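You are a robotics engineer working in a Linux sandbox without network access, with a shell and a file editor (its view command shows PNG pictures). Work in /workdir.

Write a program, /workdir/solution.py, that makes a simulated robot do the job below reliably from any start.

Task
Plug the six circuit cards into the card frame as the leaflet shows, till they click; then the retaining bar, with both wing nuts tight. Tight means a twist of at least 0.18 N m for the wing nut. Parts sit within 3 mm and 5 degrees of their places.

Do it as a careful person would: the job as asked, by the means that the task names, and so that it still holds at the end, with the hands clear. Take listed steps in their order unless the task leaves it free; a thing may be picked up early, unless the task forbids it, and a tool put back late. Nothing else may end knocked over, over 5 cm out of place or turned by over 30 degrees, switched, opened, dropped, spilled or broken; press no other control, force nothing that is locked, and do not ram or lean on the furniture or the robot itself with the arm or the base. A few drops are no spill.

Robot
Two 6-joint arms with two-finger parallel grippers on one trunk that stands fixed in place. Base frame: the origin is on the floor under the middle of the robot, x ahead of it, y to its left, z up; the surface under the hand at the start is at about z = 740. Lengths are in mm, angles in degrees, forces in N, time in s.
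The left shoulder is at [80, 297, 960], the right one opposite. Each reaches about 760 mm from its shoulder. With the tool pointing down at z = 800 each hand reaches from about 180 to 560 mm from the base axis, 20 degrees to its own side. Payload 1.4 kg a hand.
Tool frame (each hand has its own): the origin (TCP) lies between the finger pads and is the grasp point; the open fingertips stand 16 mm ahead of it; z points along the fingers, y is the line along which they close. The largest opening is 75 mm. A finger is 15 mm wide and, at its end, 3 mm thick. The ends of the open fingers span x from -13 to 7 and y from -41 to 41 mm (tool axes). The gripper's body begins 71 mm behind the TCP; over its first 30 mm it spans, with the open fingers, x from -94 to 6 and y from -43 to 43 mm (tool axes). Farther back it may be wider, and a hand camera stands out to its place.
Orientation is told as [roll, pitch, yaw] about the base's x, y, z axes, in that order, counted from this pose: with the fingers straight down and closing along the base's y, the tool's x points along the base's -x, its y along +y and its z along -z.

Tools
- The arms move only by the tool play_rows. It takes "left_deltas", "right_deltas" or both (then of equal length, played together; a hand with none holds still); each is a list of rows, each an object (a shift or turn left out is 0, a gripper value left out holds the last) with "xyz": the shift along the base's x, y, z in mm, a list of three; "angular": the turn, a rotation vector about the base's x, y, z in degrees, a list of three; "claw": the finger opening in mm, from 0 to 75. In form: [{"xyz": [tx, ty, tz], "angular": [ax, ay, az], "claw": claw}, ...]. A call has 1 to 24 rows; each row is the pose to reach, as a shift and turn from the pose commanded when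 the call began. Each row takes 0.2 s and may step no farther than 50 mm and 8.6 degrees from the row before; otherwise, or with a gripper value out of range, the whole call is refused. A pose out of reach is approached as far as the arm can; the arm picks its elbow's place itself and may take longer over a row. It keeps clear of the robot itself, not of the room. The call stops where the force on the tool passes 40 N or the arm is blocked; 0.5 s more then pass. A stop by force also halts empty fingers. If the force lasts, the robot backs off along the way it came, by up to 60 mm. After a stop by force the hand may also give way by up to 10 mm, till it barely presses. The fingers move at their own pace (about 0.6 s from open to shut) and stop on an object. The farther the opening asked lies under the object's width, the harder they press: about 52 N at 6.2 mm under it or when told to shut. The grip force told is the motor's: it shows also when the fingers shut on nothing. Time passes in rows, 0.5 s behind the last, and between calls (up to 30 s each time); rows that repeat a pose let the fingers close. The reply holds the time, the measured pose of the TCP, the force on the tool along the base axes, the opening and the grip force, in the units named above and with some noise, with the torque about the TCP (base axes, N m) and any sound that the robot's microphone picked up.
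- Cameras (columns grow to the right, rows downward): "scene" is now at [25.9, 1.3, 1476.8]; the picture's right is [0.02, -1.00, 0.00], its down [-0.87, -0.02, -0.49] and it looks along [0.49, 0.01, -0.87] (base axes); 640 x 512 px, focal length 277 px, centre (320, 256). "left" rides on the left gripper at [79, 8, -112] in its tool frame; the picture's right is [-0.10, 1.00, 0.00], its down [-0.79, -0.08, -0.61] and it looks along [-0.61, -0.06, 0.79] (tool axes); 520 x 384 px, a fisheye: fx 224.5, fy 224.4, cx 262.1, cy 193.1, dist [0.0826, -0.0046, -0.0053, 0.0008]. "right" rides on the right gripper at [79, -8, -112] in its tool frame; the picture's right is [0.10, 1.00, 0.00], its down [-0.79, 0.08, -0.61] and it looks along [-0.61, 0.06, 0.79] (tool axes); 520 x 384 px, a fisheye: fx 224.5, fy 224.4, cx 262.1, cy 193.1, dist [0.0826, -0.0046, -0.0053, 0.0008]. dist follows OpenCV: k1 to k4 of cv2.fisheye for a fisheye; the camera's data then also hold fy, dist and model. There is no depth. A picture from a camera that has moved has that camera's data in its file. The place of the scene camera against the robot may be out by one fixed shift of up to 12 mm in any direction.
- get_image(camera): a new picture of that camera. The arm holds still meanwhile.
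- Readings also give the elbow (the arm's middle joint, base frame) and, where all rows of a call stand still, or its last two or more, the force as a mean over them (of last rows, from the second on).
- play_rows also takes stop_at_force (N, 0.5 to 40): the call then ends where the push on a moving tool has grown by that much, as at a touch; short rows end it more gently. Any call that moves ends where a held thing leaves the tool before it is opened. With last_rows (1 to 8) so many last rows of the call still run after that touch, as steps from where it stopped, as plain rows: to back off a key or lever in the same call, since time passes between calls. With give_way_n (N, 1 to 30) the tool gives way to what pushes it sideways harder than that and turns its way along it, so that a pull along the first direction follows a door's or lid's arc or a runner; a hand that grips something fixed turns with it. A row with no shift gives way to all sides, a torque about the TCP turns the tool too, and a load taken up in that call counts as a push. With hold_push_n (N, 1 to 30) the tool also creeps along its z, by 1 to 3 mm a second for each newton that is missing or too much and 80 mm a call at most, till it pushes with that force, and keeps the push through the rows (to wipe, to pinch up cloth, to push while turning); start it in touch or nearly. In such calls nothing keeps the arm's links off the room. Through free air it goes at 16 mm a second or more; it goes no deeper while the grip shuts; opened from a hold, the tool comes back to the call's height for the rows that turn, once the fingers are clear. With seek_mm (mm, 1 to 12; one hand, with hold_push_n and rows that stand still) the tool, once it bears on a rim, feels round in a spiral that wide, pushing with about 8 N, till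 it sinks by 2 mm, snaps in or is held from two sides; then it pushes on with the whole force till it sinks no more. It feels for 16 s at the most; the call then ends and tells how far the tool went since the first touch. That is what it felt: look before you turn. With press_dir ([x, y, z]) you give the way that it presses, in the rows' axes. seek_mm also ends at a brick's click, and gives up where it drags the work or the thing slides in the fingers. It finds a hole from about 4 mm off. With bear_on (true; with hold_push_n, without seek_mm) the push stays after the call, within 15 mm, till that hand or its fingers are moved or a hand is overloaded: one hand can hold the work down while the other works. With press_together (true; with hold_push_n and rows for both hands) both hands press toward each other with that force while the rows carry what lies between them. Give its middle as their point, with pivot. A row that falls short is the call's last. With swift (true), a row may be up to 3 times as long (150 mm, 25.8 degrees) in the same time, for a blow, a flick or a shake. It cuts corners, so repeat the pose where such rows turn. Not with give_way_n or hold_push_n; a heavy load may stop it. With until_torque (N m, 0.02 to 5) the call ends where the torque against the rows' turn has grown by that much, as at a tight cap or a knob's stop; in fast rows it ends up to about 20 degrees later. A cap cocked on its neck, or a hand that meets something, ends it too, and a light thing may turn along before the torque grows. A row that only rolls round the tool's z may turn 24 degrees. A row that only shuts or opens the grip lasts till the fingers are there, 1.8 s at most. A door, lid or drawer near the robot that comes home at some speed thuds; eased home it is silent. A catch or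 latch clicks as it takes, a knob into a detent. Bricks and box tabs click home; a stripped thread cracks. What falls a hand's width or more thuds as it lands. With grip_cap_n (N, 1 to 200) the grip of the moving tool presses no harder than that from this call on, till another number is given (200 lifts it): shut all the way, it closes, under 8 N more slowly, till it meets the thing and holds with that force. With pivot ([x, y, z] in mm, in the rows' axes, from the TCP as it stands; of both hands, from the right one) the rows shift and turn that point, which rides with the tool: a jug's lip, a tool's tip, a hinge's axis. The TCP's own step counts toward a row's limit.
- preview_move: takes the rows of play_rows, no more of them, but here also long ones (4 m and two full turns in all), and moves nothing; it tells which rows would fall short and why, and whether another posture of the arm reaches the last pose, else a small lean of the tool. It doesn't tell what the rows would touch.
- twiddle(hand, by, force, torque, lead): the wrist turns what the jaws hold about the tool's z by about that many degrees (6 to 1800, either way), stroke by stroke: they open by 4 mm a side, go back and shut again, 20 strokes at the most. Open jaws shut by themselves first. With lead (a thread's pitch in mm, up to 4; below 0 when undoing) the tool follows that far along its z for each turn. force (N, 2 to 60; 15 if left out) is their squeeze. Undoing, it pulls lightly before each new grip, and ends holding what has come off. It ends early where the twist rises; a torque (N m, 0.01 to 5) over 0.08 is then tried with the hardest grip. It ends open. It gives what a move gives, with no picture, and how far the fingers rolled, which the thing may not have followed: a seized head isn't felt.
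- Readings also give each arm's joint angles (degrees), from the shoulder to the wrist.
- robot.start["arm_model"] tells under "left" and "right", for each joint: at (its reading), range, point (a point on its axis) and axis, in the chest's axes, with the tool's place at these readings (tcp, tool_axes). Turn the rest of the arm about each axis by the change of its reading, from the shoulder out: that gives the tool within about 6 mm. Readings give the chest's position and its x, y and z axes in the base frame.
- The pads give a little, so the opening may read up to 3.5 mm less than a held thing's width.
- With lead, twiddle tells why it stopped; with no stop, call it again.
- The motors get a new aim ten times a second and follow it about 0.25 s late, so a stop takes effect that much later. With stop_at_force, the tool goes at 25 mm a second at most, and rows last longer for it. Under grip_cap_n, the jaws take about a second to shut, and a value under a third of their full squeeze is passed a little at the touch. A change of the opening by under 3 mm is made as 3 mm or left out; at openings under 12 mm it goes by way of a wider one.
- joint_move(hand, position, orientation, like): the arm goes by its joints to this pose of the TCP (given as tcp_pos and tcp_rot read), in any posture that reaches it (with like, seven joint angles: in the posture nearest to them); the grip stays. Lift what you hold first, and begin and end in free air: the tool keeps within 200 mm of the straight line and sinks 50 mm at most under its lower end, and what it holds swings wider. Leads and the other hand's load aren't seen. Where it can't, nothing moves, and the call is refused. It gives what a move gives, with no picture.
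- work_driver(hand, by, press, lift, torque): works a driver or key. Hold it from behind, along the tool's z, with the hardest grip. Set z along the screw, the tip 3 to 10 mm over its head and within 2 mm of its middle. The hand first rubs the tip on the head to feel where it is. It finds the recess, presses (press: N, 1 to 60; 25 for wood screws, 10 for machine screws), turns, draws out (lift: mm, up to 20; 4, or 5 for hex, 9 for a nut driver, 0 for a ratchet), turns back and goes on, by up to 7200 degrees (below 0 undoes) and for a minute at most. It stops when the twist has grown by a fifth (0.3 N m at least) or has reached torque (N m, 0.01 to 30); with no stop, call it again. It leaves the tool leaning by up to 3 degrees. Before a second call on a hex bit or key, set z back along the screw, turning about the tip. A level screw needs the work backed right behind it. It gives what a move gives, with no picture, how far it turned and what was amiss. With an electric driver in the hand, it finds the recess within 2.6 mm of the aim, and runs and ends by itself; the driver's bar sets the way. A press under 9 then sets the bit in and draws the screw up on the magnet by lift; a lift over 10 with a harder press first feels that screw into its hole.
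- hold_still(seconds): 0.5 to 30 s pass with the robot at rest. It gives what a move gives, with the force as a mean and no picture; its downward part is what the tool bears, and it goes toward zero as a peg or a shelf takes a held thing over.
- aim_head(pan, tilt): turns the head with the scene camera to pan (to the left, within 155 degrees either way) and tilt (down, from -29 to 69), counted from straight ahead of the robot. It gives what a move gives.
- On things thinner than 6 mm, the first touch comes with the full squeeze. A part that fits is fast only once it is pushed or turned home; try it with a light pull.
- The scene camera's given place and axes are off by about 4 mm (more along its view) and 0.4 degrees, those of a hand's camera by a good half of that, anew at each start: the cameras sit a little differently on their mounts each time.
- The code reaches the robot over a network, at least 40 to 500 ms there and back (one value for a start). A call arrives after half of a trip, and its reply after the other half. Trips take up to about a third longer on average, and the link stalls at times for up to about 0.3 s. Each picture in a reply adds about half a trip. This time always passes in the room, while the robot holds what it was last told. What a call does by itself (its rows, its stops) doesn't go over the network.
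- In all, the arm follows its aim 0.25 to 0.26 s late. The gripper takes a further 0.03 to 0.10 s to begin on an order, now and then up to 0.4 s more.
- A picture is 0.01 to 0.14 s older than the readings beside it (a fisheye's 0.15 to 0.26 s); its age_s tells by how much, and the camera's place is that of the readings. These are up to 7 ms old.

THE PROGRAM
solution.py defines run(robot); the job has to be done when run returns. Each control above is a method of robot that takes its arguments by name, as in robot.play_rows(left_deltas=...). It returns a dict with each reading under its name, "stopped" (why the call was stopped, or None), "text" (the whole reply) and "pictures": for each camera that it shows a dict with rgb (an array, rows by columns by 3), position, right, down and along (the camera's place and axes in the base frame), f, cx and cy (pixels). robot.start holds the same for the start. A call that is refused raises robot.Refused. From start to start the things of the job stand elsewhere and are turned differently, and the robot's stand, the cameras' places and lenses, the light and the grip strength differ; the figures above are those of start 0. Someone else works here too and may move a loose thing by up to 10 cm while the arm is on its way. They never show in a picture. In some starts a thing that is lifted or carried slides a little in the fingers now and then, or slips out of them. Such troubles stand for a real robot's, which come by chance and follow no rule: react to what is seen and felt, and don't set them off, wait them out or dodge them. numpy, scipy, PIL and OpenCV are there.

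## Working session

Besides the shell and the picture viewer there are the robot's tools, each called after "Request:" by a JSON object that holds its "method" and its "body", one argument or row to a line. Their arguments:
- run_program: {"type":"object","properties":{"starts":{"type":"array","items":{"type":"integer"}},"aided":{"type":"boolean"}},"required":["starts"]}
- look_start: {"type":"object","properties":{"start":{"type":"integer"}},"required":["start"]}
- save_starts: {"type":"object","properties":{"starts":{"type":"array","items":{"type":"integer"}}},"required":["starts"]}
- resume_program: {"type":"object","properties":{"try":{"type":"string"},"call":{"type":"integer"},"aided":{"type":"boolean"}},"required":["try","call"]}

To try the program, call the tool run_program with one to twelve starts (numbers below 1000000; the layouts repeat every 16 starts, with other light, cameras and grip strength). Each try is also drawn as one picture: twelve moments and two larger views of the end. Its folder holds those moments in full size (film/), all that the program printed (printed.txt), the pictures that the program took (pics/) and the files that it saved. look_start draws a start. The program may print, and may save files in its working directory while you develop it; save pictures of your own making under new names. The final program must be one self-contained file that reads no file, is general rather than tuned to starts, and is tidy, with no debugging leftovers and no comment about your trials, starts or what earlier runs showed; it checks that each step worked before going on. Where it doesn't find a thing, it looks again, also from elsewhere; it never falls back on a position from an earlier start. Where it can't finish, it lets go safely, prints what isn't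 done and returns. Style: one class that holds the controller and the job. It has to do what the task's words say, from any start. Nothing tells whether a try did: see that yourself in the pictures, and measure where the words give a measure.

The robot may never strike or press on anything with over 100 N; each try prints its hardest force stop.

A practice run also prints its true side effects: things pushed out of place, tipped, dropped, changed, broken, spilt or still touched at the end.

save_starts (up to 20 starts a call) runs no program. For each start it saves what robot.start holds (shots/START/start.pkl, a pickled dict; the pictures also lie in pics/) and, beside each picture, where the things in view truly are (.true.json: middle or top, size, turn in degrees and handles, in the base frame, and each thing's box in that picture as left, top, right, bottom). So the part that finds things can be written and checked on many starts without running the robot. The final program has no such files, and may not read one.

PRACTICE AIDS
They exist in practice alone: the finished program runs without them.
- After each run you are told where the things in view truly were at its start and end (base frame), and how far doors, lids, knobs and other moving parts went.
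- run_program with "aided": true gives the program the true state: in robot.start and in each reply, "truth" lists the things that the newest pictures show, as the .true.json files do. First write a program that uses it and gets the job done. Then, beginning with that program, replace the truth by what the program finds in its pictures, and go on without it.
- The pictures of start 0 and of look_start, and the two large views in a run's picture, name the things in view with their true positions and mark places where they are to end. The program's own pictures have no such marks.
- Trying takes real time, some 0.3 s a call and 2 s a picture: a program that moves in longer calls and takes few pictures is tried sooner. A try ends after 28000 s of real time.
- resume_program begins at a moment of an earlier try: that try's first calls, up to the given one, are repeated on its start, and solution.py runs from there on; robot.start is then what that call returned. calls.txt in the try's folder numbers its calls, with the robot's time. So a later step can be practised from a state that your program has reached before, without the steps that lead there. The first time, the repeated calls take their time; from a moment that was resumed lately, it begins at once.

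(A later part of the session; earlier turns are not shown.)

```bash
cd /workdir; ls runs/003_start3 runs/003_start3/pics; head -c 6000 runs/003_start3/printed.txt; head -30 runs/003_start3/calls.txt | cut -c1-200
```

```text
runs/003_start3:
calls.txt
film
film.png
log.pkl
pics
printed.txt
solution.py

runs/003_start3/pics:
000_left.json
000_left.png
000_right.json
000_right.png
000_scene.json
000_scene.png
002_left.json
002_left.png
005_left.json
005_left.png
007_left.json
007_left.png
010_left.json
010_left.png
012_left.json
012_left.png
014_left.json
014_left.png
017_left.json
017_left.png
019_left.json
019_left.png
022_left.json
022_left.png
024_left.json
024_left.png
026_left.json
026_left.png
029_left.json
029_left.png
031_right.json
031_right.png
034_right.json
034_right.png
036_right.json
036_right.png
039_right.json
039_right.png
041_right.json
041_right.png
043_right.json
043_right.png
046_right.json
046_right.png
047_scene.json
047_scene.png
['Refused', 'start']
[{'name': 'card frame', 'centre': [495.0, -63.0, 804.0], 'size': [256.0, 125.0, 127.0], 'yaw': -50.0, 'tilt': 0, 'foot_top_z': [740.0, 867.0]}, {'name': 'retaining bar', 'centre': [496.0, -290.0, 765.0], 'size': [256.0, 18.0, 7.0], 'yaw': -6.0, 'tilt': 0, 'foot_top_z': [762.0, 769.0]}, {'name': 'yellow circuit card', 'centre': [519.0, 184.0, 789.0], 'size': [15.0, 76.0, 78.0], 'yaw': -87.0, 'tilt': 2, 'foot_top_z': [750.0, 828.0]}, {'name': 'blue circuit card', 'centre': [401.0, 128.0, 789.0], 'size': [15.0, 76.0, 78.0], 'yaw': -87.0, 'tilt': 2, 'foot_top_z': [750.0, 828.0]}, {'name': 'red circuit card', 'centre': [521.0, 139.0, 789.0], 'size': [15.0, 76.0, 78.0], 'yaw': 93.0, 'tilt': 2, 'foot_top_z': [750.0, 828.0]}, {'name': 'white circuit card', 'centre': [396.0, 228.0, 789.0], 'size': [15.0, 76.0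, 78.0], 'yaw': -87.0, 'tilt': 2, 'foot_top_z': [750.0, 828.0]}, {'name': 'green circuit card', 'centre': [516.0, 234.0, 789.0], 'size': [15.0, 76.0, 78.0], 'yaw': -87.0, 'tilt': 2, 'foot_top_z': [750.0, 828.0]}, {'name': 'black circuit card', 'centre': [399.0, 178.0, 789.0], 'size': [15.0, 76.0, 78.0], 'yaw': -87.0, 'tilt': 2, 'foot_top_z': [750.0, 828.0]}, {'name': 'wing nut', 'centre': [490.0, -209.0, 746.0], 'size': [32.0, 12.0, 19.0], 'yaw': -1.0, 'tilt': 115, 'foot_top_z': [736.0, 755.0]}, {'name': 'wing nut', 'centre': [522.0, -401.0, 756.0], 'size': [32.0, 12.0, 19.0], 'yaw': -1.0, 'tilt': 90, 'foot_top_z': [750.0, 762.0]}, {'name': 'clamp board', 'centre': [493.0, -324.0, 751.0], 'size': [170.0, 310.0, 22.0], 'yaw': -96.0, 'tilt': 0, 'foot_top_z': [740.0, 762.0]}, {'name': 'putty tin', 'centre': [570.0, -575.0, 757.0], 'size': [40.0, 40.0, 34.0], 'yaw': -100.0, 'tilt': 0, 'foot_top_z': [740.0, 774.0]}, {'name': 'slotted board', 'centre': [489.0, 185.0, 753.0], 'size': [170.0, 310.0, 26.0], 'yaw': -87.0, 'tilt': 0, 'foot_top_z': [740.0, 766.0]}]
cards [420, 185, 930] [0, 0, 0] [416.9, 185.8, 931.3] [-0.5, -0.3, -0.2] [-4.0, 1.0, -0.5] [15.8, 32.9, 0.0, 73.1, 73.6, 89.6, 15.6] 3.1 []
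taken
cards [380, 185, 880] [0, 0, 0] [380.2, 185.6, 877.2] [-0.2, 0.7, -0.2] [3.1, -0.9, 0.5] [17.3, 28.0, 0.0, 93.4, 59.3, 89.6, 17.1] 5.2 []
cards [480, 185, 880] [0, 0, 0] [479.5, 183.7, 882.4] [-0.4, -0.3, 0.2] [-4.0, 1.6, -1.5] [14.0, 50.5, 0.0, 54.4, 74.7, 89.7, 14.2] 7.4 []
cards side [460, 260, 880] [0, 0, -80] [458.7, 257.4, 876.4] [-0.8, 0.3, -79.8] [2.8, -1.4, -0.2] [11.9, 35.6, 0.0, 81.5, 63.8, 90.0, -67.9] 11.4 []
cards side [460, 110, 880] [0, 0, -80] [459.5, 108.5, 882.7] [0.1, -0.6, -80.2] [-2.8, 1.9, -0.9] [29.8, 47.9, 0.0, 59.0, 72.7, 89.6, -50.4] 14.0 []
frame [480, 0, 930] [0, 0, -40] [465.7, 74.1, 899.4] [0.1, -0.6, -66.9] [-5.5, 4.3, -1.6] [32.1, 60.8, 0.0, 31.2, 87.5, 89.7, -34.8] 15.9 []
frame [490, -40, 900] [0, 0, -50] [465.3, 62.0, 889.2] [0.1, -0.4, -69.4] [-3.9, 2.2, -0.6] [33.5, 63.4, 0.0, 28.5, 87.6, 89.8, -35.9] 17.3 []
leaflet [480, 40, 980] [0, -50, -15] [457.7, 139.3, 964.3] [22.4, -45.3, -45.3] [2.1, -0.9, 0.7] [26.7, 3.3, 0.0, 116.8, 10.9, 98.7, -13.1] 20.8 []
leaflet [560, 0, 950] [0, -70, -15] [539.5, 103.0, 943.1] [43.3, -62.6, -61.9] [-1.4, -0.3, 0.5] [27.2, 18.8, 0.0, 120.5, -29.4, 101.3, -15.5] 23.0 []
leaflet [600, -60, 930] [0, -75, -10] [575.8, 44.9, 918.0] [52.4, -64.6, -65.0] [-2.7, 1.5, 0.6] [33.8, 34.6, 0.0, 107.0, -35.1, 113.0, -14.0] 25.3 []
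leaflet [600, 40, 930] [0, -75, -10] [580.9, 141.0, 911.8] [51.4, -64.9, -63.5] [2.3, -0.7, -0.8] [22.0, 28.9, 0.0, 119.0, -42.2, 102.1, -16.7] 27.5 []
away [300, 400, 980] [0, 0, 0] [277.3, 500.2, 965.1] [0.1, -0.7, -19.9] [-1.3, -2.2, -1.6] [-35.9, 9.6, 0.0, 97.4, 72.5, 89.5, -55.7] 31.9 []
bar [480, -300, 900] [0, 0, 0] [479.4, -301.9, 902.7] [-0.2, -0.3, 0.2] [-4.0, 0.1, -1.1] [-0.2, 46.0, 0.0, 57.8, 75.9, 90.2, -0.4] 35.1 []
nut [500, -400, 810] [0, 0, 0] [499.6, -399.6, 813.3] [-0.2, 0.2, -0.2] [-2.8, 0.7, 0.4] [-11.6, 58.8, 0.0, 54.8, 66.6, 90.2, -11.4] 37.5 []
nut [480, -205, 810] [0, 0, 0] [476.1, -207.2, 807.4] [-0.1, 0.9, 0.2] [-1.7, -0.6, -0.9] [11.4, 53.2, 0.0, 67.0, 60.7, 89.9, 11.2] 40.6 []
bar [400, -285, 820] [0, 0, 0] [398.4, -283.5, 817.3] [-0.1, 0.8, -0.2] [2.6, 0.2, 0.0] [2.5, 33.5, 0.0, 99.5, 47.8, 90.1, 2.6] 43.0 []
bar [400, -285, 950] [0, 0, 0] [398.7, -284.4, 942.9] [-0.1, 0.9, -0.1] [-1.2, 0.8, -1.7] [2.4, 25.8, 0.0, 81.4, 73.7, 90.1, 2.5] 45.5 []
frame [480, -80, 920] [0, 0, 40] [460.6, -126.7, 930.7] [0.1, -0.4, 30.9] [-5.3, -2.1, -1.3] [24.0, 53.3, 0.0, 38.1, 88.1, 89.8, -6.9] 47.9 []
away [300, -400, 980] [0, 0, 0] [279.1, -446.8, 982.4] [-0.2, 0.4, -9.0] [0.2, 0.0, -0.9] [-30.1, 7.2, 0.0, 96.4, 76.7, 90.3, -21.1] 51.8 []
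1 3.1 s play_rows
2 3.4 s get_image
3 5.2 s play_rows
4 5.4 s get_image
5 7.4 s play_rows
6 7.6 s get_image
7 11.4 s play_rows
8 11.7 s get_image
9 14.0 s play_rows
10 14.4 s get_image
11 15.9 s play_rows
12 16.2 s get_image
13 17.3 s play_rows
14 17.6 s get_image
15 20.8 s play_rows
16 21.1 s get_image
17 23.0 s play_rows
18 23.4 s get_image
19 25.3 s play_rows
20 25.6 s get_image
21 27.5 s play_rows
22 27.8 s get_image
23 31.9 s play_rows
24 32.2 s get_image
25 35.1 s play_rows
26 35.4 s get_image
27 37.5 s play_rows
28 37.9 s get_image
29 40.6 s play_rows
30 40.9 s get_image
```

```bash
cd /workdir; cat > dev/mont.py <<'EOF'
import cv2, numpy as np, sys
def mont(files, out, cols=2, sc=2.0, rot=True, crop=None):
    ims=[]
    for f in files:
        im=cv2.imread(f) if isinstance(f,str) else f
        if crop: im=im[crop[1]:crop[3],crop[0]:crop[2]]
        if rot: im=im[::-1,::-1]
        im=cv2.resize(im,None,fx=sc,fy=sc,interpolation=cv2.INTER_CUBIC)
        if isinstance(f,str): cv2.putText(im,f.split('/')[-1][:-4],(5,18),0,0.6,(0,255,255),1)
        ims.append(im)
    h=max(i.shape[0] for i in ims); w=max(i.shape[1] for i in ims)
    ims=[np.pad(i,((0,h-i.shape[0]),(0,w-i.shape[1]),(0,0))) for i in ims]
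    while len(ims)%cols: ims.append(np.zeros_like(ims[0]))
    cv2.imwrite(out,np.vstack([np.hstack(ims[r:r+cols]) for r in range(0,len(ims),cols)]))
if __name__=='__main__':
    import argparse,glob
    a=argparse.ArgumentParser(); a.add_argument('dir'); a.add_argument('ids',nargs='+'); a.add_argument('-c',type=int,default=2); a.add_argument('-s',type=float,default=1.5); a.add_argument('-o',default='tmp/m.png'); a.add_argument('-n',action='store_true'); a.add_argument('--crop',type=int,nargs=4)
    a=a.parse_args()
    d=glob.glob(f'runs/{a.dir}*')[0]
    mont([sorted(glob.glob(f'{d}/pics/{int(i):03d}_*.png'))[0] for i in a.ids],a.o,a.c,a.s,not a.n,a.crop)
EOF
python3 dev/mont.py 003 2 5 10 12 -s 1.8; python3 dev/mont.py 003 24 26 -s 2.5 -c 1 -o tmp/m2.png
```

```text
(no output)
```

View /workdir/tmp/m.png

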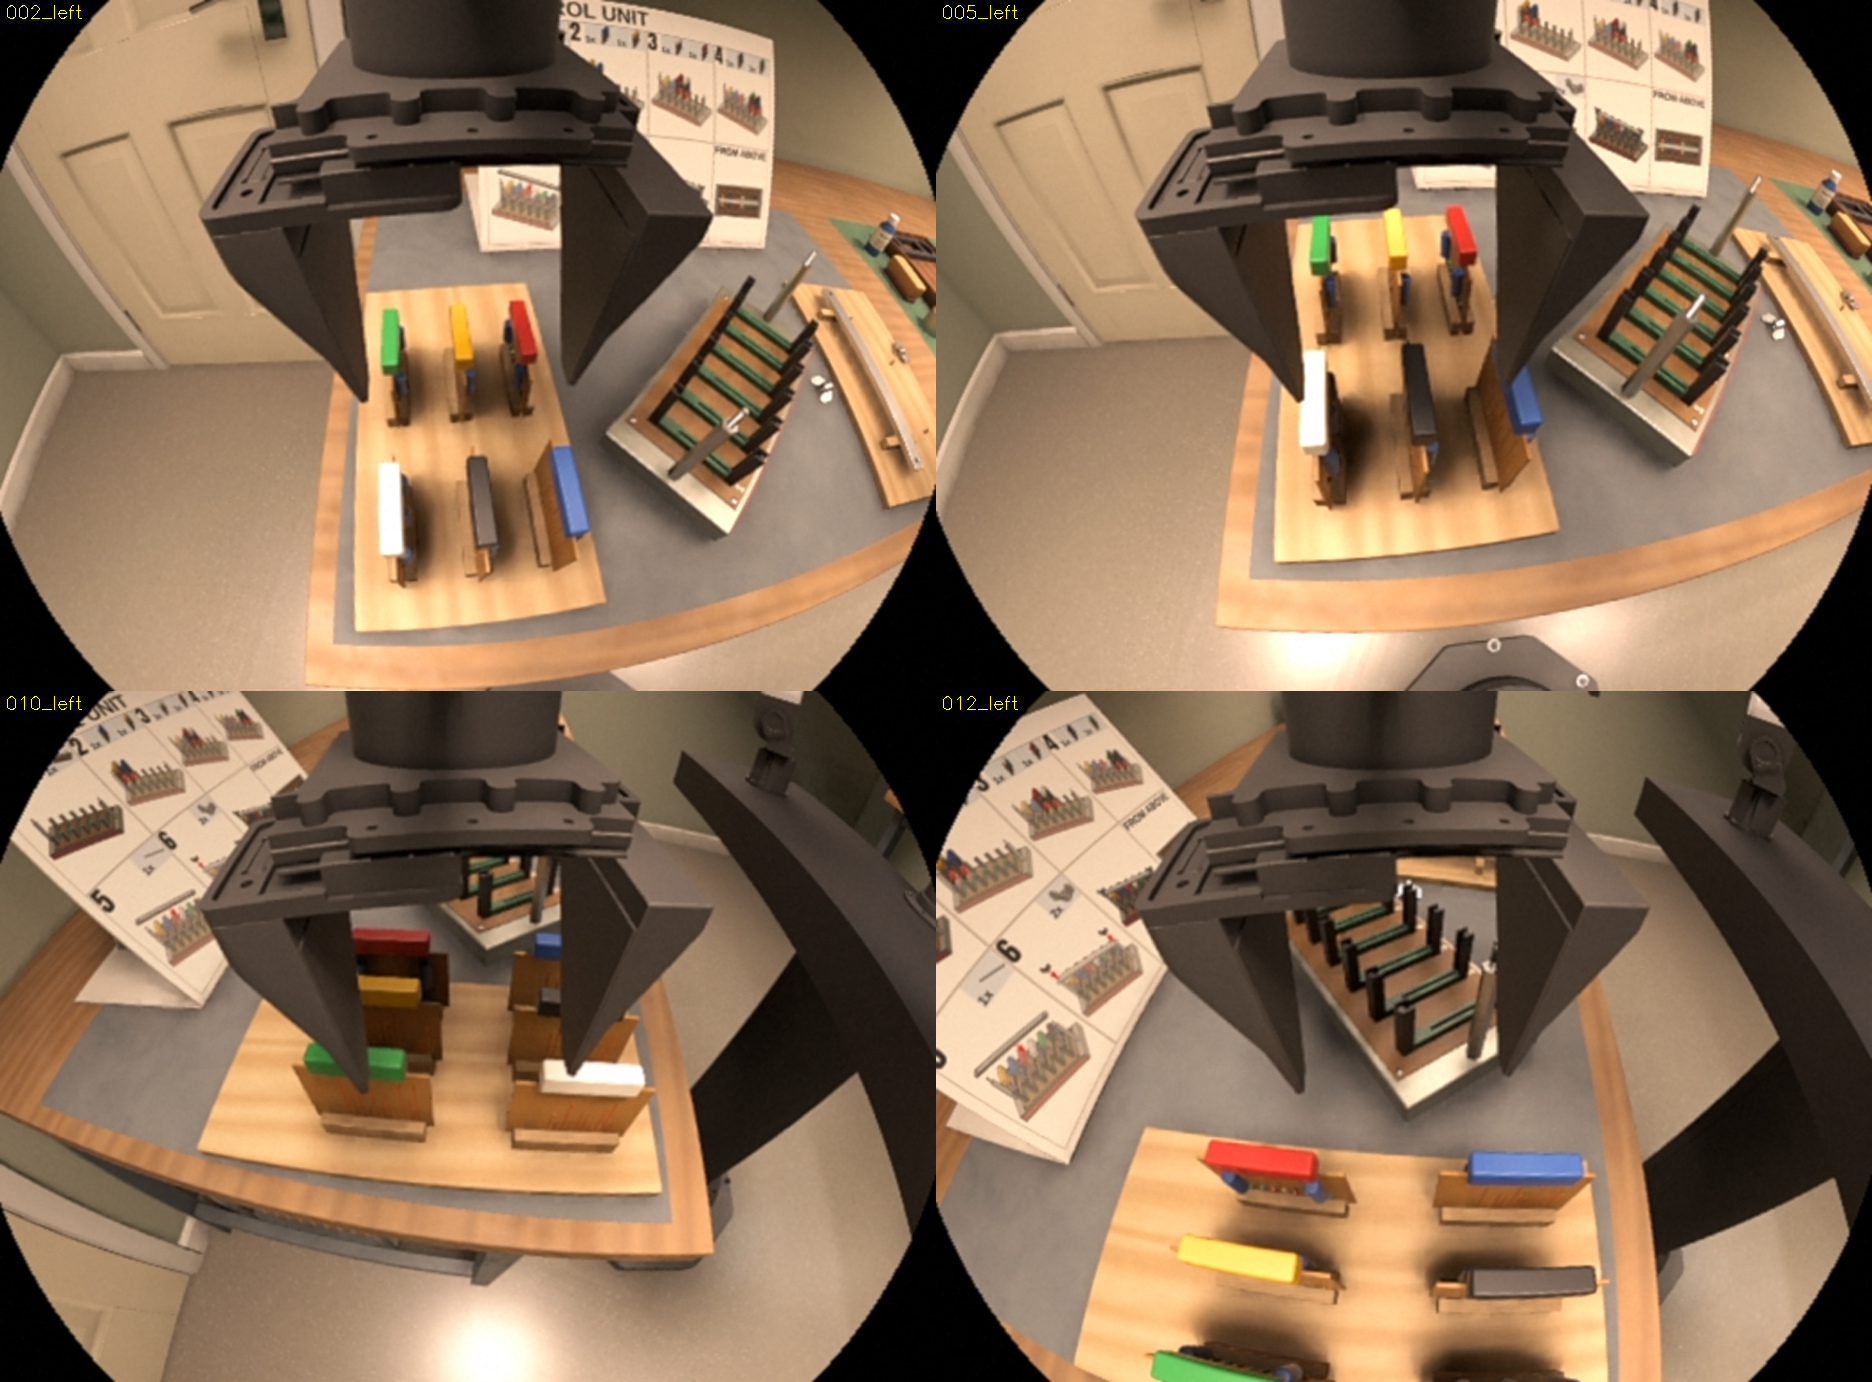

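View /workdir/tmp/m2.png

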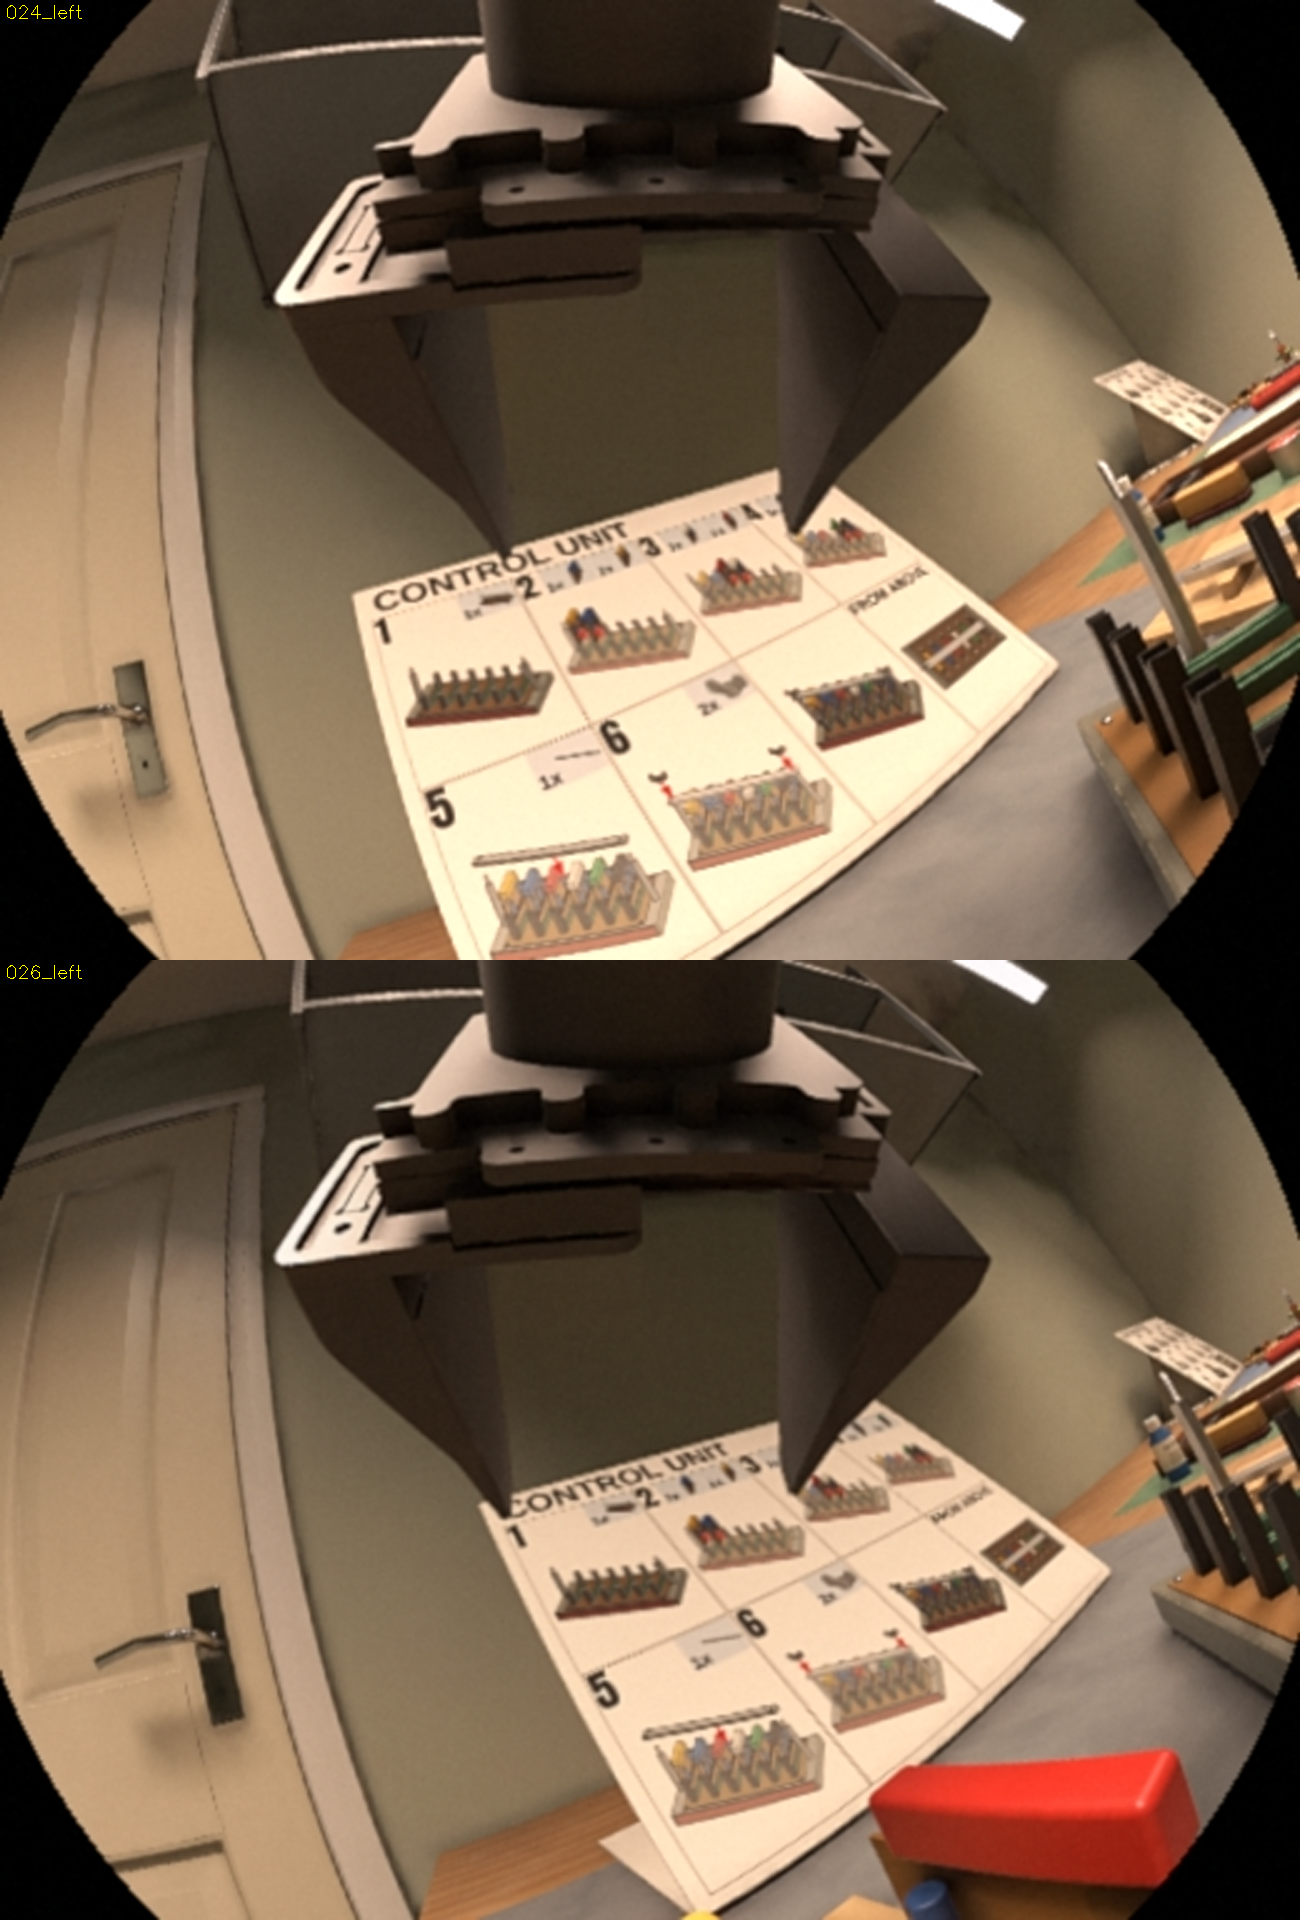

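```bash
cd /workdir; python3 dev/mont.py 003 31 34 36 39 -s 2 --crop 100 0 420 240
```

```text
(no output)
```

View /workdir/tmp/m.png

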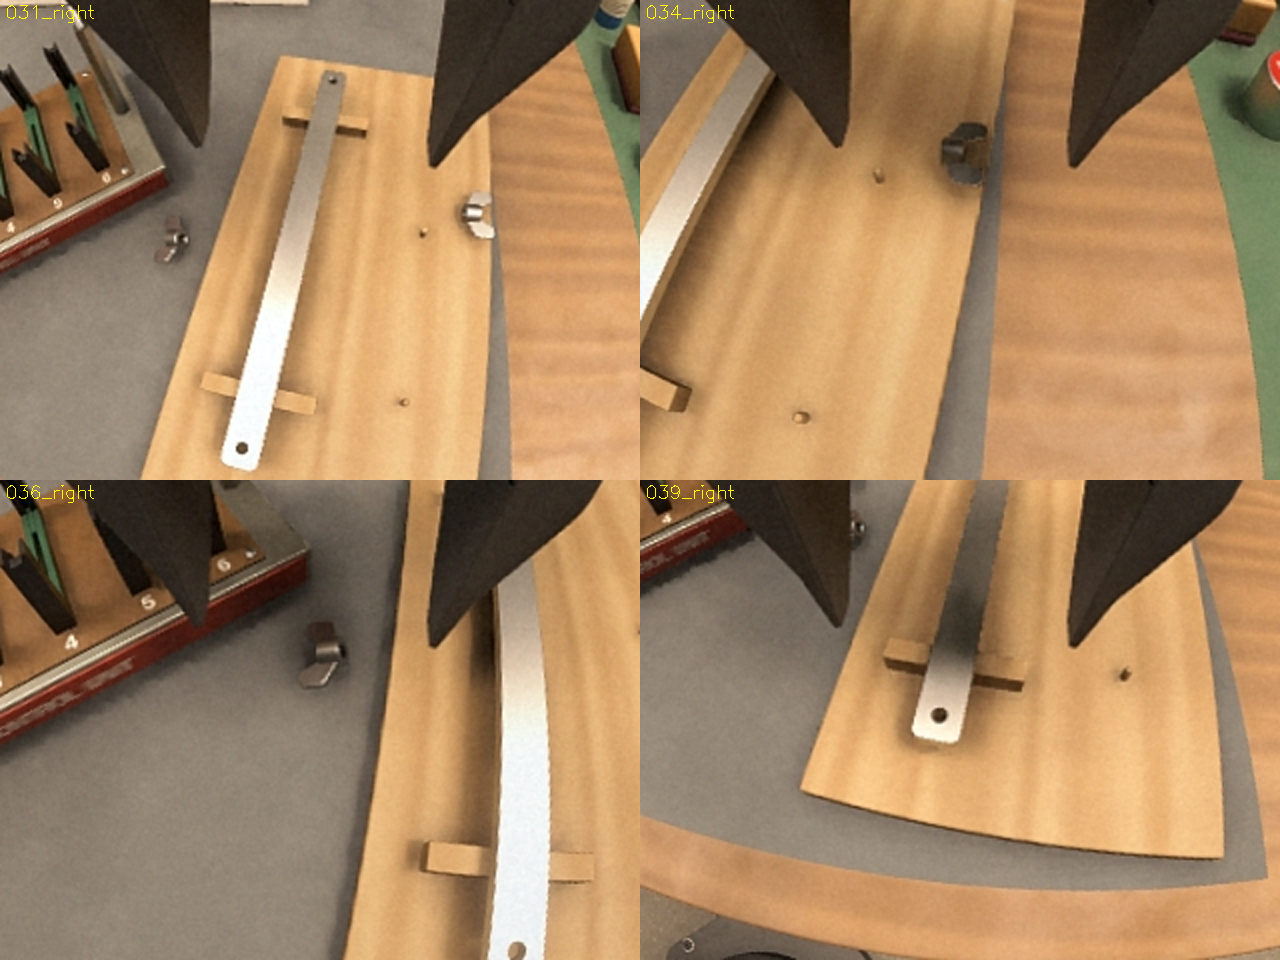

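```bash
cd /workdir; python3 -c "
import cv2,glob
for f in sorted(glob.glob('runs/003_start3/film/*'))+['runs/003_start3/film.png']: print(f, cv2.imread(f).shape if f.endswith('png') or f.endswith('jpg') else '')
im=cv2.imread('runs/003_start3/film.png'); cv2.imwrite('tmp/m.png',cv2.resize(im,None,fx=0.7,fy=0.7,interpolation=cv2.INTER_AREA))
"
cat > dev/kin0.py <<'EOF'
import numpy as np, pickle
from scipy.spatial.transform import Rotation as Rot
s=pickle.load(open('shots/0/start.pkl','rb'))
for h in ('left','right'):
    m=s['arm_model'][h]
    # move to zero config
    P=np.array(m['point']);A=np.array(m['axis']);at=np.array(m['at']);tcp=np.array(m['tcp']);T=np.array(m['tool_axes']).T
    tgt=np.array([0,0,0,90,90,90,0.])
    for i in range(7):
        if i==2: continue
        R=Rot.from_rotvec(A[i]/np.linalg.norm(A[i])*(tgt[i]-at[i]),degrees=True).as_matrix()
        for j in range(i+1,7):
            P[j]=P[i]+R@(P[j]-P[i]);A[j]=R@A[j]
        tcp=P[i]+R@(tcp-P[i]);T=R@T
    np.set_printoptions(precision=3,suppress=True)
    print(P,A,tcp,T,sep='\n')
EOF
python3 dev/kin0.py
```

```text
runs/003_start3/film/00_0s.png (400, 640, 3)
runs/003_start3/film/01_5s.png (400, 640, 3)
runs/003_start3/film/02_11s.png (400, 640, 3)
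runs/003_start3/film/03_17s.png (400, 640, 3)
runs/003_start3/film/04_23s.png (400, 640, 3)
runs/003_start3/film/05_32s.png (400, 640, 3)
runs/003_start3/film/06_32s.png (400, 640, 3)
runs/003_start3/film/07_38s.png (400, 640, 3)
runs/003_start3/film/08_43s.png (400, 640, 3)
runs/003_start3/film/09_48s.png (400, 640, 3)
runs/003_start3/film/10_53s.png (400, 640, 3)
runs/003_start3/film/11_53s.png (400, 640, 3)
runs/003_start3/film.png (1000, 1280, 3)
[[ 60.    300.    -40.9  ]
 [ 79.991 299.999   0.   ]
 [ 79.991 299.999   0.   ]
 [ 79.969 300.003 264.005]
 [325.006 299.966 324.003]
 [364.5   299.995 249.961]
 [324.973 299.989 214.702]]
[[ 0.  0. -1.]
 [ 0.  1.  0.]
 [ 0.  0.  0.]
 [ 0.  1.  0.]
 [ 0.  1.  0.]
 [ 1. -0. -0.]
 [ 0.  0.  1.]]
[280.98  299.95   83.667]
[[-1.  0. -0.]
 [ 0.  1. -0.]
 [ 0. -0. -1.]]
[[  60.    -300.     -40.9  ]
 [  79.965 -299.999    0.   ]
 [  79.965 -299.999    0.   ]
 [  80.057 -299.962  263.998]
 [ 324.975 -299.991  323.955]
 [ 364.505 -299.99   250.04 ]
 [ 324.963 -300.015  214.652]]
[[ 0.  0.  1.]
 [-0.  1.  0.]
 [ 0.  0.  0.]
 [-0.  1.  0.]
 [-0.  1.  0.]
 [-1. -0.  0.]
 [-0.  0. -1.]]
[ 280.945 -299.938   83.753]
[[-1. -0. -0.]
 [ 0.  1.  0.]
 [ 0.  0. -1.]]
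```

View /workdir/tmp/m.png

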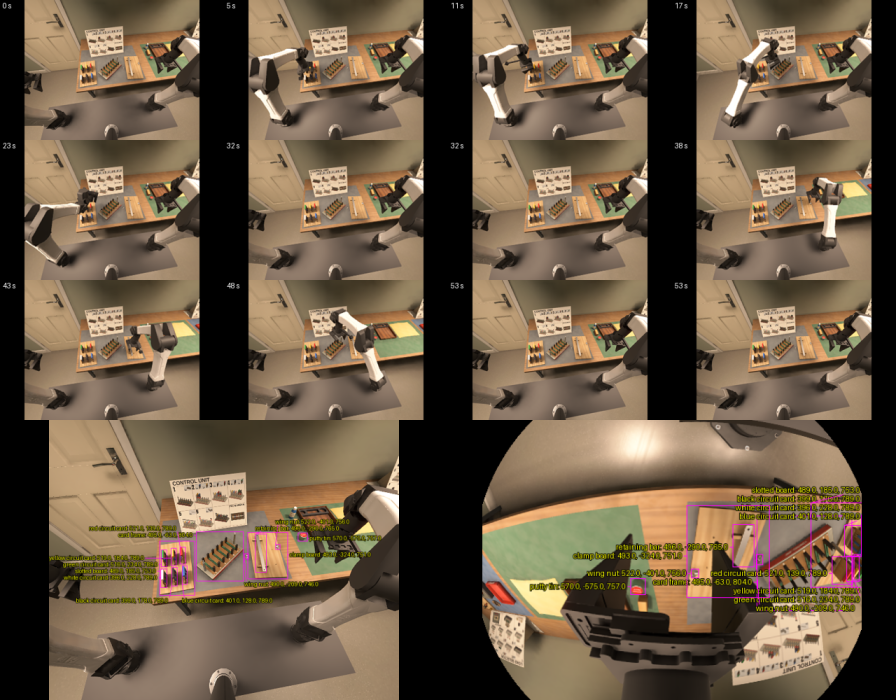

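```bash
cd /workdir; cat > dev/kin.py <<'EOF'
import numpy as np
from scipy.spatial.transform import Rotation as Rot
def Rz(a):
    a=np.radians(a);c,s=np.cos(a),np.sin(a);return np.array([[c,-s,0],[s,c,0],[0,0,1.]])
def Ry(a):
    a=np.radians(a);c,s=np.cos(a),np.sin(a);return np.array([[c,0,s],[0,1,0],[-s,0,c]])
def Rx(a):
    a=np.radians(a);c,s=np.cos(a),np.sin(a);return np.array([[1,0,0],[0,c,-s],[0,s,c]])
R0=np.diag([-1.,1,-1])
SG={'left':1,'right':-1}
LO=np.array([-148,-88,2,-88,2,-118.]);HI=np.array([173,118,175,88,178,118.])
def fk(h,q):
    s=SG[h]; q1,q2,q4,q5,q6,q7=q
    R=Rz(-s*q1); p=np.array([60,300.*s,960])+R@[20,0,0]
    R=R@Ry(q2); p=p+R@[0,0,264]
    R=R@Ry(q4-90); p=p+R@[245,0,60]
    R=R@Ry(q5-90); p=p+R@[0,0,-74]
    R=R@Rx(s*(q6-90))@Rz(s*q7); p=p+R@[-44,0,-166.3]
    return p,R@R0
def ik(h,p,R):
    s=SG[h]; W=p-R@[44,0,166.3]-np.array([60,300.*s,960])
    az=np.degrees(np.arctan2(W[1],W[0])); M=Rz(-az)@R@R0
    # M = Ry(a) Rx(b) Rz(c)
    b=np.degrees(np.arcsin(np.clip(-M[1,2],-1,1))); a=np.degrees(np.arctan2(M[0,2],M[2,2])); c=np.degrees(np.arctan2(M[1,0],M[1,1]))
    r=np.hypot(W[0],W[1])-20+74*np.sin(np.radians(a)); z=W[2]+74*np.cos(np.radians(a))
    L1,L2=264,np.hypot(245,60); d=np.hypot(r,z)
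    ce=(d*d-L1*L1-L2*L2)/(2*L1*L2)
    if abs(ce)>1: return None
    e=np.degrees(np.arccos(ce))
    q2=np.degrees(np.arctan2(r,z)-np.arctan2(L2*np.sin(np.radians(e)),L1+L2*ce))
    q4=e+np.degrees(np.arctan2(60,245))
    return np.array([-s*az,q2,q4,a+180-q2-q4,s*b+90,s*c])
def margin(h,p,R):
    q=ik(h,np.array(p,float),R)
    if q is None: return -99
    return min((q-LO).min(),(HI-q).min(),(q[2]-13.8)/2)
if __name__=='__main__':
    import pickle
    for tag,cam,r in pickle.load(open('runs/003_start3/log.pkl','rb'))[::3]:
        if cam=='scene': continue
        q=np.delete(r[cam+'_joint angles'],2); p,R=fk(cam,q)
        Rm=Rot.from_euler('xyz',r[cam+'_tcp_rot'],degrees=True).as_matrix()@R0
        print(np.round(p-r[cam+'_tcp_pos'],1),np.round(Rot.from_matrix(R@Rm.T).as_rotvec(degrees=True),2),np.round(ik(cam,np.array(r[cam+'_tcp_pos']),Rm)-q,2))
    for z in (760,790,820,850,870,890,910,930,950,980):
        print(z,[max([r for r in range(200,800,2) if margin('left',[60+r,300,z],Ry(-t)@R0)>1] or [0]) for t in (0,5,10,20,30,45,60)])
    import json
    for i in range(16):
        T={}
        for c in ['scene','left','right']:
            for t in json.load(open(f'shots/{i}/pics/000_{c}.true.json'))['things']: T[t['name']]=t
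        f=T['card frame']; u=Rz(f['yaw'])[:,0]; c=np.array(f['centre'])
        d=lambda p,s:int(np.hypot(p[0]-60,p[1]-300*s))
        print(i,f['centre'][:2],f['yaw'],'studs L',[d(c+k*u,1) for k in(-118,118)],'R',[d(c+k*u,-1) for k in(-118,118)],'slots L',[d(c+k*u,1) for k in(-80,80)],'R',[d(c+k*u,-1) for k in(-80,80)],'cards',[d(T[n+' circuit card']['centre'],1) for n in('red','green')])
EOF
python3 dev/kin.py
```

```text
Traceback (most recent call last):
  File "/workdir/dev/kin.py", line 41, in <module>
    q=np.delete(r[cam+'_joint angles'],2); p,R=fk(cam,q)
                ~^^^^^^^^^^^^^^^^^^^^^
KeyError: 'left_joint angles'
```

```bash
cd /workdir; python3 -c "
import pickle
L=pickle.load(open('runs/003_start3/log.pkl','rb'))
r=L[0][2]; print({k:(v if k not in('pictures','truth') else type(v)) for k,v in r.items()}); print({k:v for k,v in r['pictures']['left'].items() if k!='rgb'}); print(r['truth'][:2])
"; sed -i 's/for tag,cam,r in pickle.load.*/for tag,cam,r in []:/' dev/kin.py; python3 dev/kin.py; python3 -c "
import sys; sys.path.insert(0,'dev')
from kin import *
for h,q,p,rpy in [('left',[26.7, 3.3, 116.8, 10.9, 98.7, -13.1],[457.7, 139.3, 964.3],[22.4, -45.3, -45.3]),('right',[24.0, 53.3, 38.1, 88.1, 89.8, -6.9],[460.6, -126.7, 930.7],[0.1, -0.4, 30.9]),('right',[47.8, 24.4, 76.2, 79.1, 89.5, 47.5],[271.5, -16.2, 974.4],[0.5, 0.1, 0.4])]:
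    a,R=fk(h,q); Rm=Rot.from_euler('xyz',rpy,degrees=True).as_matrix()@R0
    print(a-p,Rot.from_matrix(R@Rm.T).as_rotvec(degrees=True),ik(h,np.array(p),Rm)-q)
"
```

```text
{'stopped': None, 'text': 'taken', 'taken': '', 'truth': <class 'list'>, 'pictures': <class 'dict'>}
{'position': array([ 336.7,  193.8, 1042.5]), 'right': array([ 0.1009,  0.9949, -0.006 ]), 'down': array([ 0.7836, -0.0758,  0.6166]), 'along': array([ 0.613 , -0.067 , -0.7873]), 'f': 224.5, 'cx': 262.1, 'cy': 193.1, 'fy': 224.4, 'dist': array([ 0.0826, -0.0046, -0.0053,  0.0008]), 'model': 'fisheye', 'age_s': 0.225}
[{'name': 'card frame', 'centre': [495.0, -63.0, 804.0], 'size': [256.0, 125.0, 127.0], 'yaw': -50.0, 'tilt': 0, 'foot_top_z': [740.0, 867.0]}, {'name': 'retaining bar', 'centre': [496.0, -290.0, 765.0], 'size': [256.0, 18.0, 7.0], 'yaw': -6.0, 'tilt': 0, 'foot_top_z': [762.0, 769.0]}]
760 [490, 510, 532, 574, 616, 674, 720]
790 [486, 508, 528, 572, 614, 674, 722]
820 [482, 502, 522, 566, 610, 670, 720]
850 [474, 494, 516, 560, 604, 666, 720]
870 [466, 488, 510, 554, 598, 662, 716]
890 [456, 482, 504, 546, 592, 658, 714]
910 [444, 472, 496, 540, 584, 652, 710]
930 [430, 460, 486, 530, 576, 644, 706]
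950 [412, 446, 474, 522, 568, 638, 700]
980 [378, 418, 452, 506, 552, 624, 690]
0 [412.0, 32.0] -55.0 studs L [331, 555] R [514, 481] slots L [367, 519] R [501, 478] cards [366, 362]
1 [443.0, 101.0] 168.0 studs L [546, 319] R [624, 502] slots L [509, 355] R [600, 516] cards [408, 412]
2 [442.0, 33.0] -131.0 studs L [492, 468] R [623, 390] slots L [481, 464] R [586, 427] cards [465, 462]
3 [495.0, -63.0] -50.0 studs L [450, 683] R [485, 531] slots L [488, 645] R [485, 517] cards [488, 460]
4 [402.0, -33.0] 83.0 studs L [556, 416] R [360, 523] slots L [529, 433] R [381, 493] cards [486, 472]
5 [304.0, 74.0] -33.0 studs L [217, 449] R [461, 462] slots L [254, 411] R [453, 453] cards [288, 292]
6 [395.0, 10.0] 162.0 studs L [553, 337] R [524, 411] slots L [517, 370] R [500, 423] cards [370, 358]
7 [462.0, -70.0] 97.0 studs L [640, 462] R [431, 520] slots L [609, 488] R [438, 499] cards [488, 472]
8 [426.0, 61.0] 148.0 studs L [555, 319] R [553, 500] slots L [517, 357] R [538, 501] cards [410, 421]
9 [452.0, 140.0] -175.0 studs L [531, 322] R [679, 509] slots L [495, 354] R [649, 533] cards [465, 473]
10 [392.0, -31.0] -115.0 studs L [442, 520] R [535, 325] slots L [447, 501] R [500, 357] cards [405, 396]
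11 [527.0, -30.0] -9.0 studs L [468, 679] R [453, 635] slots L [501, 644] R [479, 603] cards [535, 503]
12 [365.0, -87.0] -23.0 studs L [393, 598] R [325, 446] slots L [424, 564] R [336, 419] cards [400, 367]
13 [469.0, 80.0] -27.0 studs L [346, 582] R [529, 609] slots L [384, 544] R [536, 590] cards [468, 470]
14 [469.0, -125.0] -9.0 studs L [500, 687] R [350, 548] slots L [528, 655] R [379, 514] cards [507, 474]
15 [427.0, 31.0] -70.0 studs L [362, 557] R [549, 463] slots L [391, 523] R [529, 470] cards [406, 406]
[ 0.31295494 -0.28813866  0.55216781] [-0.08767419 -0.1175199  -0.0005298 ] [-0.00926742  0.02524487  0.01872241  0.09658695  0.01018768 -0.02528142]
[ 0.05734516 -0.06666071  0.37976998] [ 0.09485232 -0.08355459  0.00055285] [ 0.02834765  0.18319879 -0.23193238  0.16357115  0.05286043  0.02849315]
[ 0.13985476  0.05904891 -0.23440482] [ 0.05857423  0.06631317 -0.09801833] [ 0.05560465 -0.01665518 -0.0414443   0.05733171  0.08824759 -0.04287828]
```

```bash
cd /workdir; python3 - <<'EOF'
k=open('dev/kin.py').read().split("if __name__")[0]
open('dev/kin.py','w').write(k)
EOF
cat > dev/base.py <<'EOF'
import cv2, pickle, time
def rpy2R(rpy): return Rot.from_euler('xyz', rpy, degrees=True).as_matrix() @ R0
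def R2rpy(R): return Rot.from_matrix(R @ R0).as_euler('xyz', degrees=True)
def rv2R(v): return Rot.from_rotvec(np.asarray(v, float), degrees=True).as_matrix()
def R2rv(R): return Rot.from_matrix(R).as_rotvec(degrees=True)
def tool(yaw, tilt=0): return Rz(yaw) @ Ry(-tilt) @ R0
np.set_printoptions(precision=2, suppress=True, linewidth=200)
class Base:
    def __init__(s, robot):
        s.r = robot; s.last = robot.start; s.log = []; s.truth = robot.start.get('truth')
        s.cmd = {h: [np.array(s.last[h+'_tcp_pos'], float), rpy2R(s.last[h+'_tcp_rot'])] for h in ('left','right')}
    def pose(s, h): return np.array(s.last[h+'_tcp_pos'], float), rpy2R(s.last[h+'_tcp_rot'])
    def call(s, name, **k):
        r = getattr(s.r, name)(**k); s.last = {**s.last, **r}; return r
    def play(s, h, poses, claw=None, hold=0, **k):
        while poses:
            p0, Ra = s.cmd[h]; part, poses = poses[:24-hold], poses[24-hold:]
            rows = [dict(xyz=list(p-p0), angular=list(R2rv(R@Ra.T))) for p, R in part]
            if claw is not None: rows[0]['claw'] = claw
            if not poses: rows += [dict(rows[-1]) for _ in range(hold)]
            r = s.call('play_rows', **{h+'_deltas': rows}, **k)
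            if r['stopped']:
                print('STOP', r['stopped']); s.cmd[h] = list(s.pose(h)); return r
            s.cmd[h] = list(part[-1])
        return r
    def move(s, h, p, R=None, step=35, astep=7, **k):
        p0, Ra = s.cmd[h]; p = np.array(p, float); R = Ra if R is None else R
        rv = R2rv(R @ Ra.T); n = max(1, int(np.ceil(max(np.linalg.norm(p-p0)/step, np.linalg.norm(rv)/astep))))
        return s.play(h, [(p0+(p-p0)*t, rv2R(rv*t)@Ra) for t in np.arange(1,n+1)/n], **k)
    def jmove(s, h, p, R, **k):
        p = np.array(p, float)
        if margin(h,p,R) < 1: print('UNREACHABLE', p, R2rpy(R), ik(h,p,R)); return None
        qa, qb = ik(h,*s.cmd[h]), ik(h,p,R)
        for n in range(1,200):
            P = [fk(h, qa+(qb-qa)*t) for t in np.arange(n+1)/n]
            if all(np.linalg.norm(a[0]-b[0])<35 and np.linalg.norm(R2rv(a[1]@b[1].T))<7.5 for a,b in zip(P,P[1:])): break
        return s.play(h, P[1:], **k)
    def snap(s, cam, tag=''):
        r = s.call('get_image', camera=cam); s.truth = r.get('truth')
        s.log.append((tag, cam, dict(s.last))); return r['pictures'][cam]
    def show(s, h, tag=''):
        r = s.last; p,R = s.pose(h)
        print(tag, 't', r['time'], 'p', p, 'err', p-s.cmd[h][0], R2rv(R@s.cmd[h][1].T), 'F', r[h+'_contact_force'], 'T', r[h+'_torque'], 'w', r[h+'_gripper_width'], r[h+'_grasp_force'])
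    def thing(s, name): return [t for t in s.r.start['truth'] if name in t['name']]
    def save(s): pickle.dump(s.log, open('log.pkl','wb'))
EOF
cat > dev/e2.py <<'EOF'
def run(robot):
    b = Base(robot)
    f = b.thing('frame')[0]; c = np.array(f['centre']); F = Rz(f['yaw'])
    b.jmove('right', [280,-400,980], tool(0))
    def go(h, p, yaw, tilt, tag):
        if b.jmove(h, p, tool(yaw,tilt), hold=3):
            b.show(h, tag); b.snap(h, tag)
    def at(x,y,z): q = c+F@[x,y,0]; q[2]=z; return q
    Y=f['yaw']
    b.jmove('left', [330,200,960], tool(0),claw=75)
    go('left', at(0,0,930), Y, 15, 'f')
    go('left', at(-50,0,900), Y, 0, 'f')
    go('left', at(0,0,895), Y, 10, 'f')
    go('left', at(60,0,900), Y, 25, 'f')
    go('left', at(0,0,900), Y+90, 0, 'f')
    go('left', at(-60,30,900), Y+90, 0, 'f')
    go('left', at(-60,-30,900), Y-90, 0, 'f')
    go('left', at(0,0,900), Y+45, 15, 'f')
    go('left', at(-150,0,910), Y, 40, 'f')
    go('left', at(-125,0,890), Y, 70, 'f')
    go('left', at(-20,0,900), Y, 70, 'f')
    go('left', at(40,0,900), Y, 60, 'f')
    go('left', at(-60,20,900), Y+60, 50, 'f')
    go('left', [330,200,960], 0,0,'away')
    go('left', [600,100,990], -10,60,'leaf')
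    go('left', [620,60,950], -15,75,'leaf')
    go('left', [330,400,980], 0,0,'away')
    b.jmove('right', [300,-200,960], tool(0))
    go('right', at(0,-40,920), Y+90, 20, 'f')
    go('right', at(0,-60,900), Y+90, 50, 'f')
    go('right', at(50,0,895), Y+90, 60, 'f')
    go('right', at(-50,0,895), Y+90, 60, 'f')
    go('right', at(100,-10,900), Y+90, 60, 'f')
    go('right', at(60,0,900), Y+135, 20, 'f')
    go('right', [300,-200,960], 0,0,'away')
    go('right', [300,-400,980], 0,0,'away')
    b.snap('scene','scene')
    b.save()
EOF
cat dev/kin.py dev/base.py dev/e2.py > solution.py
```

```text
(no output)
```

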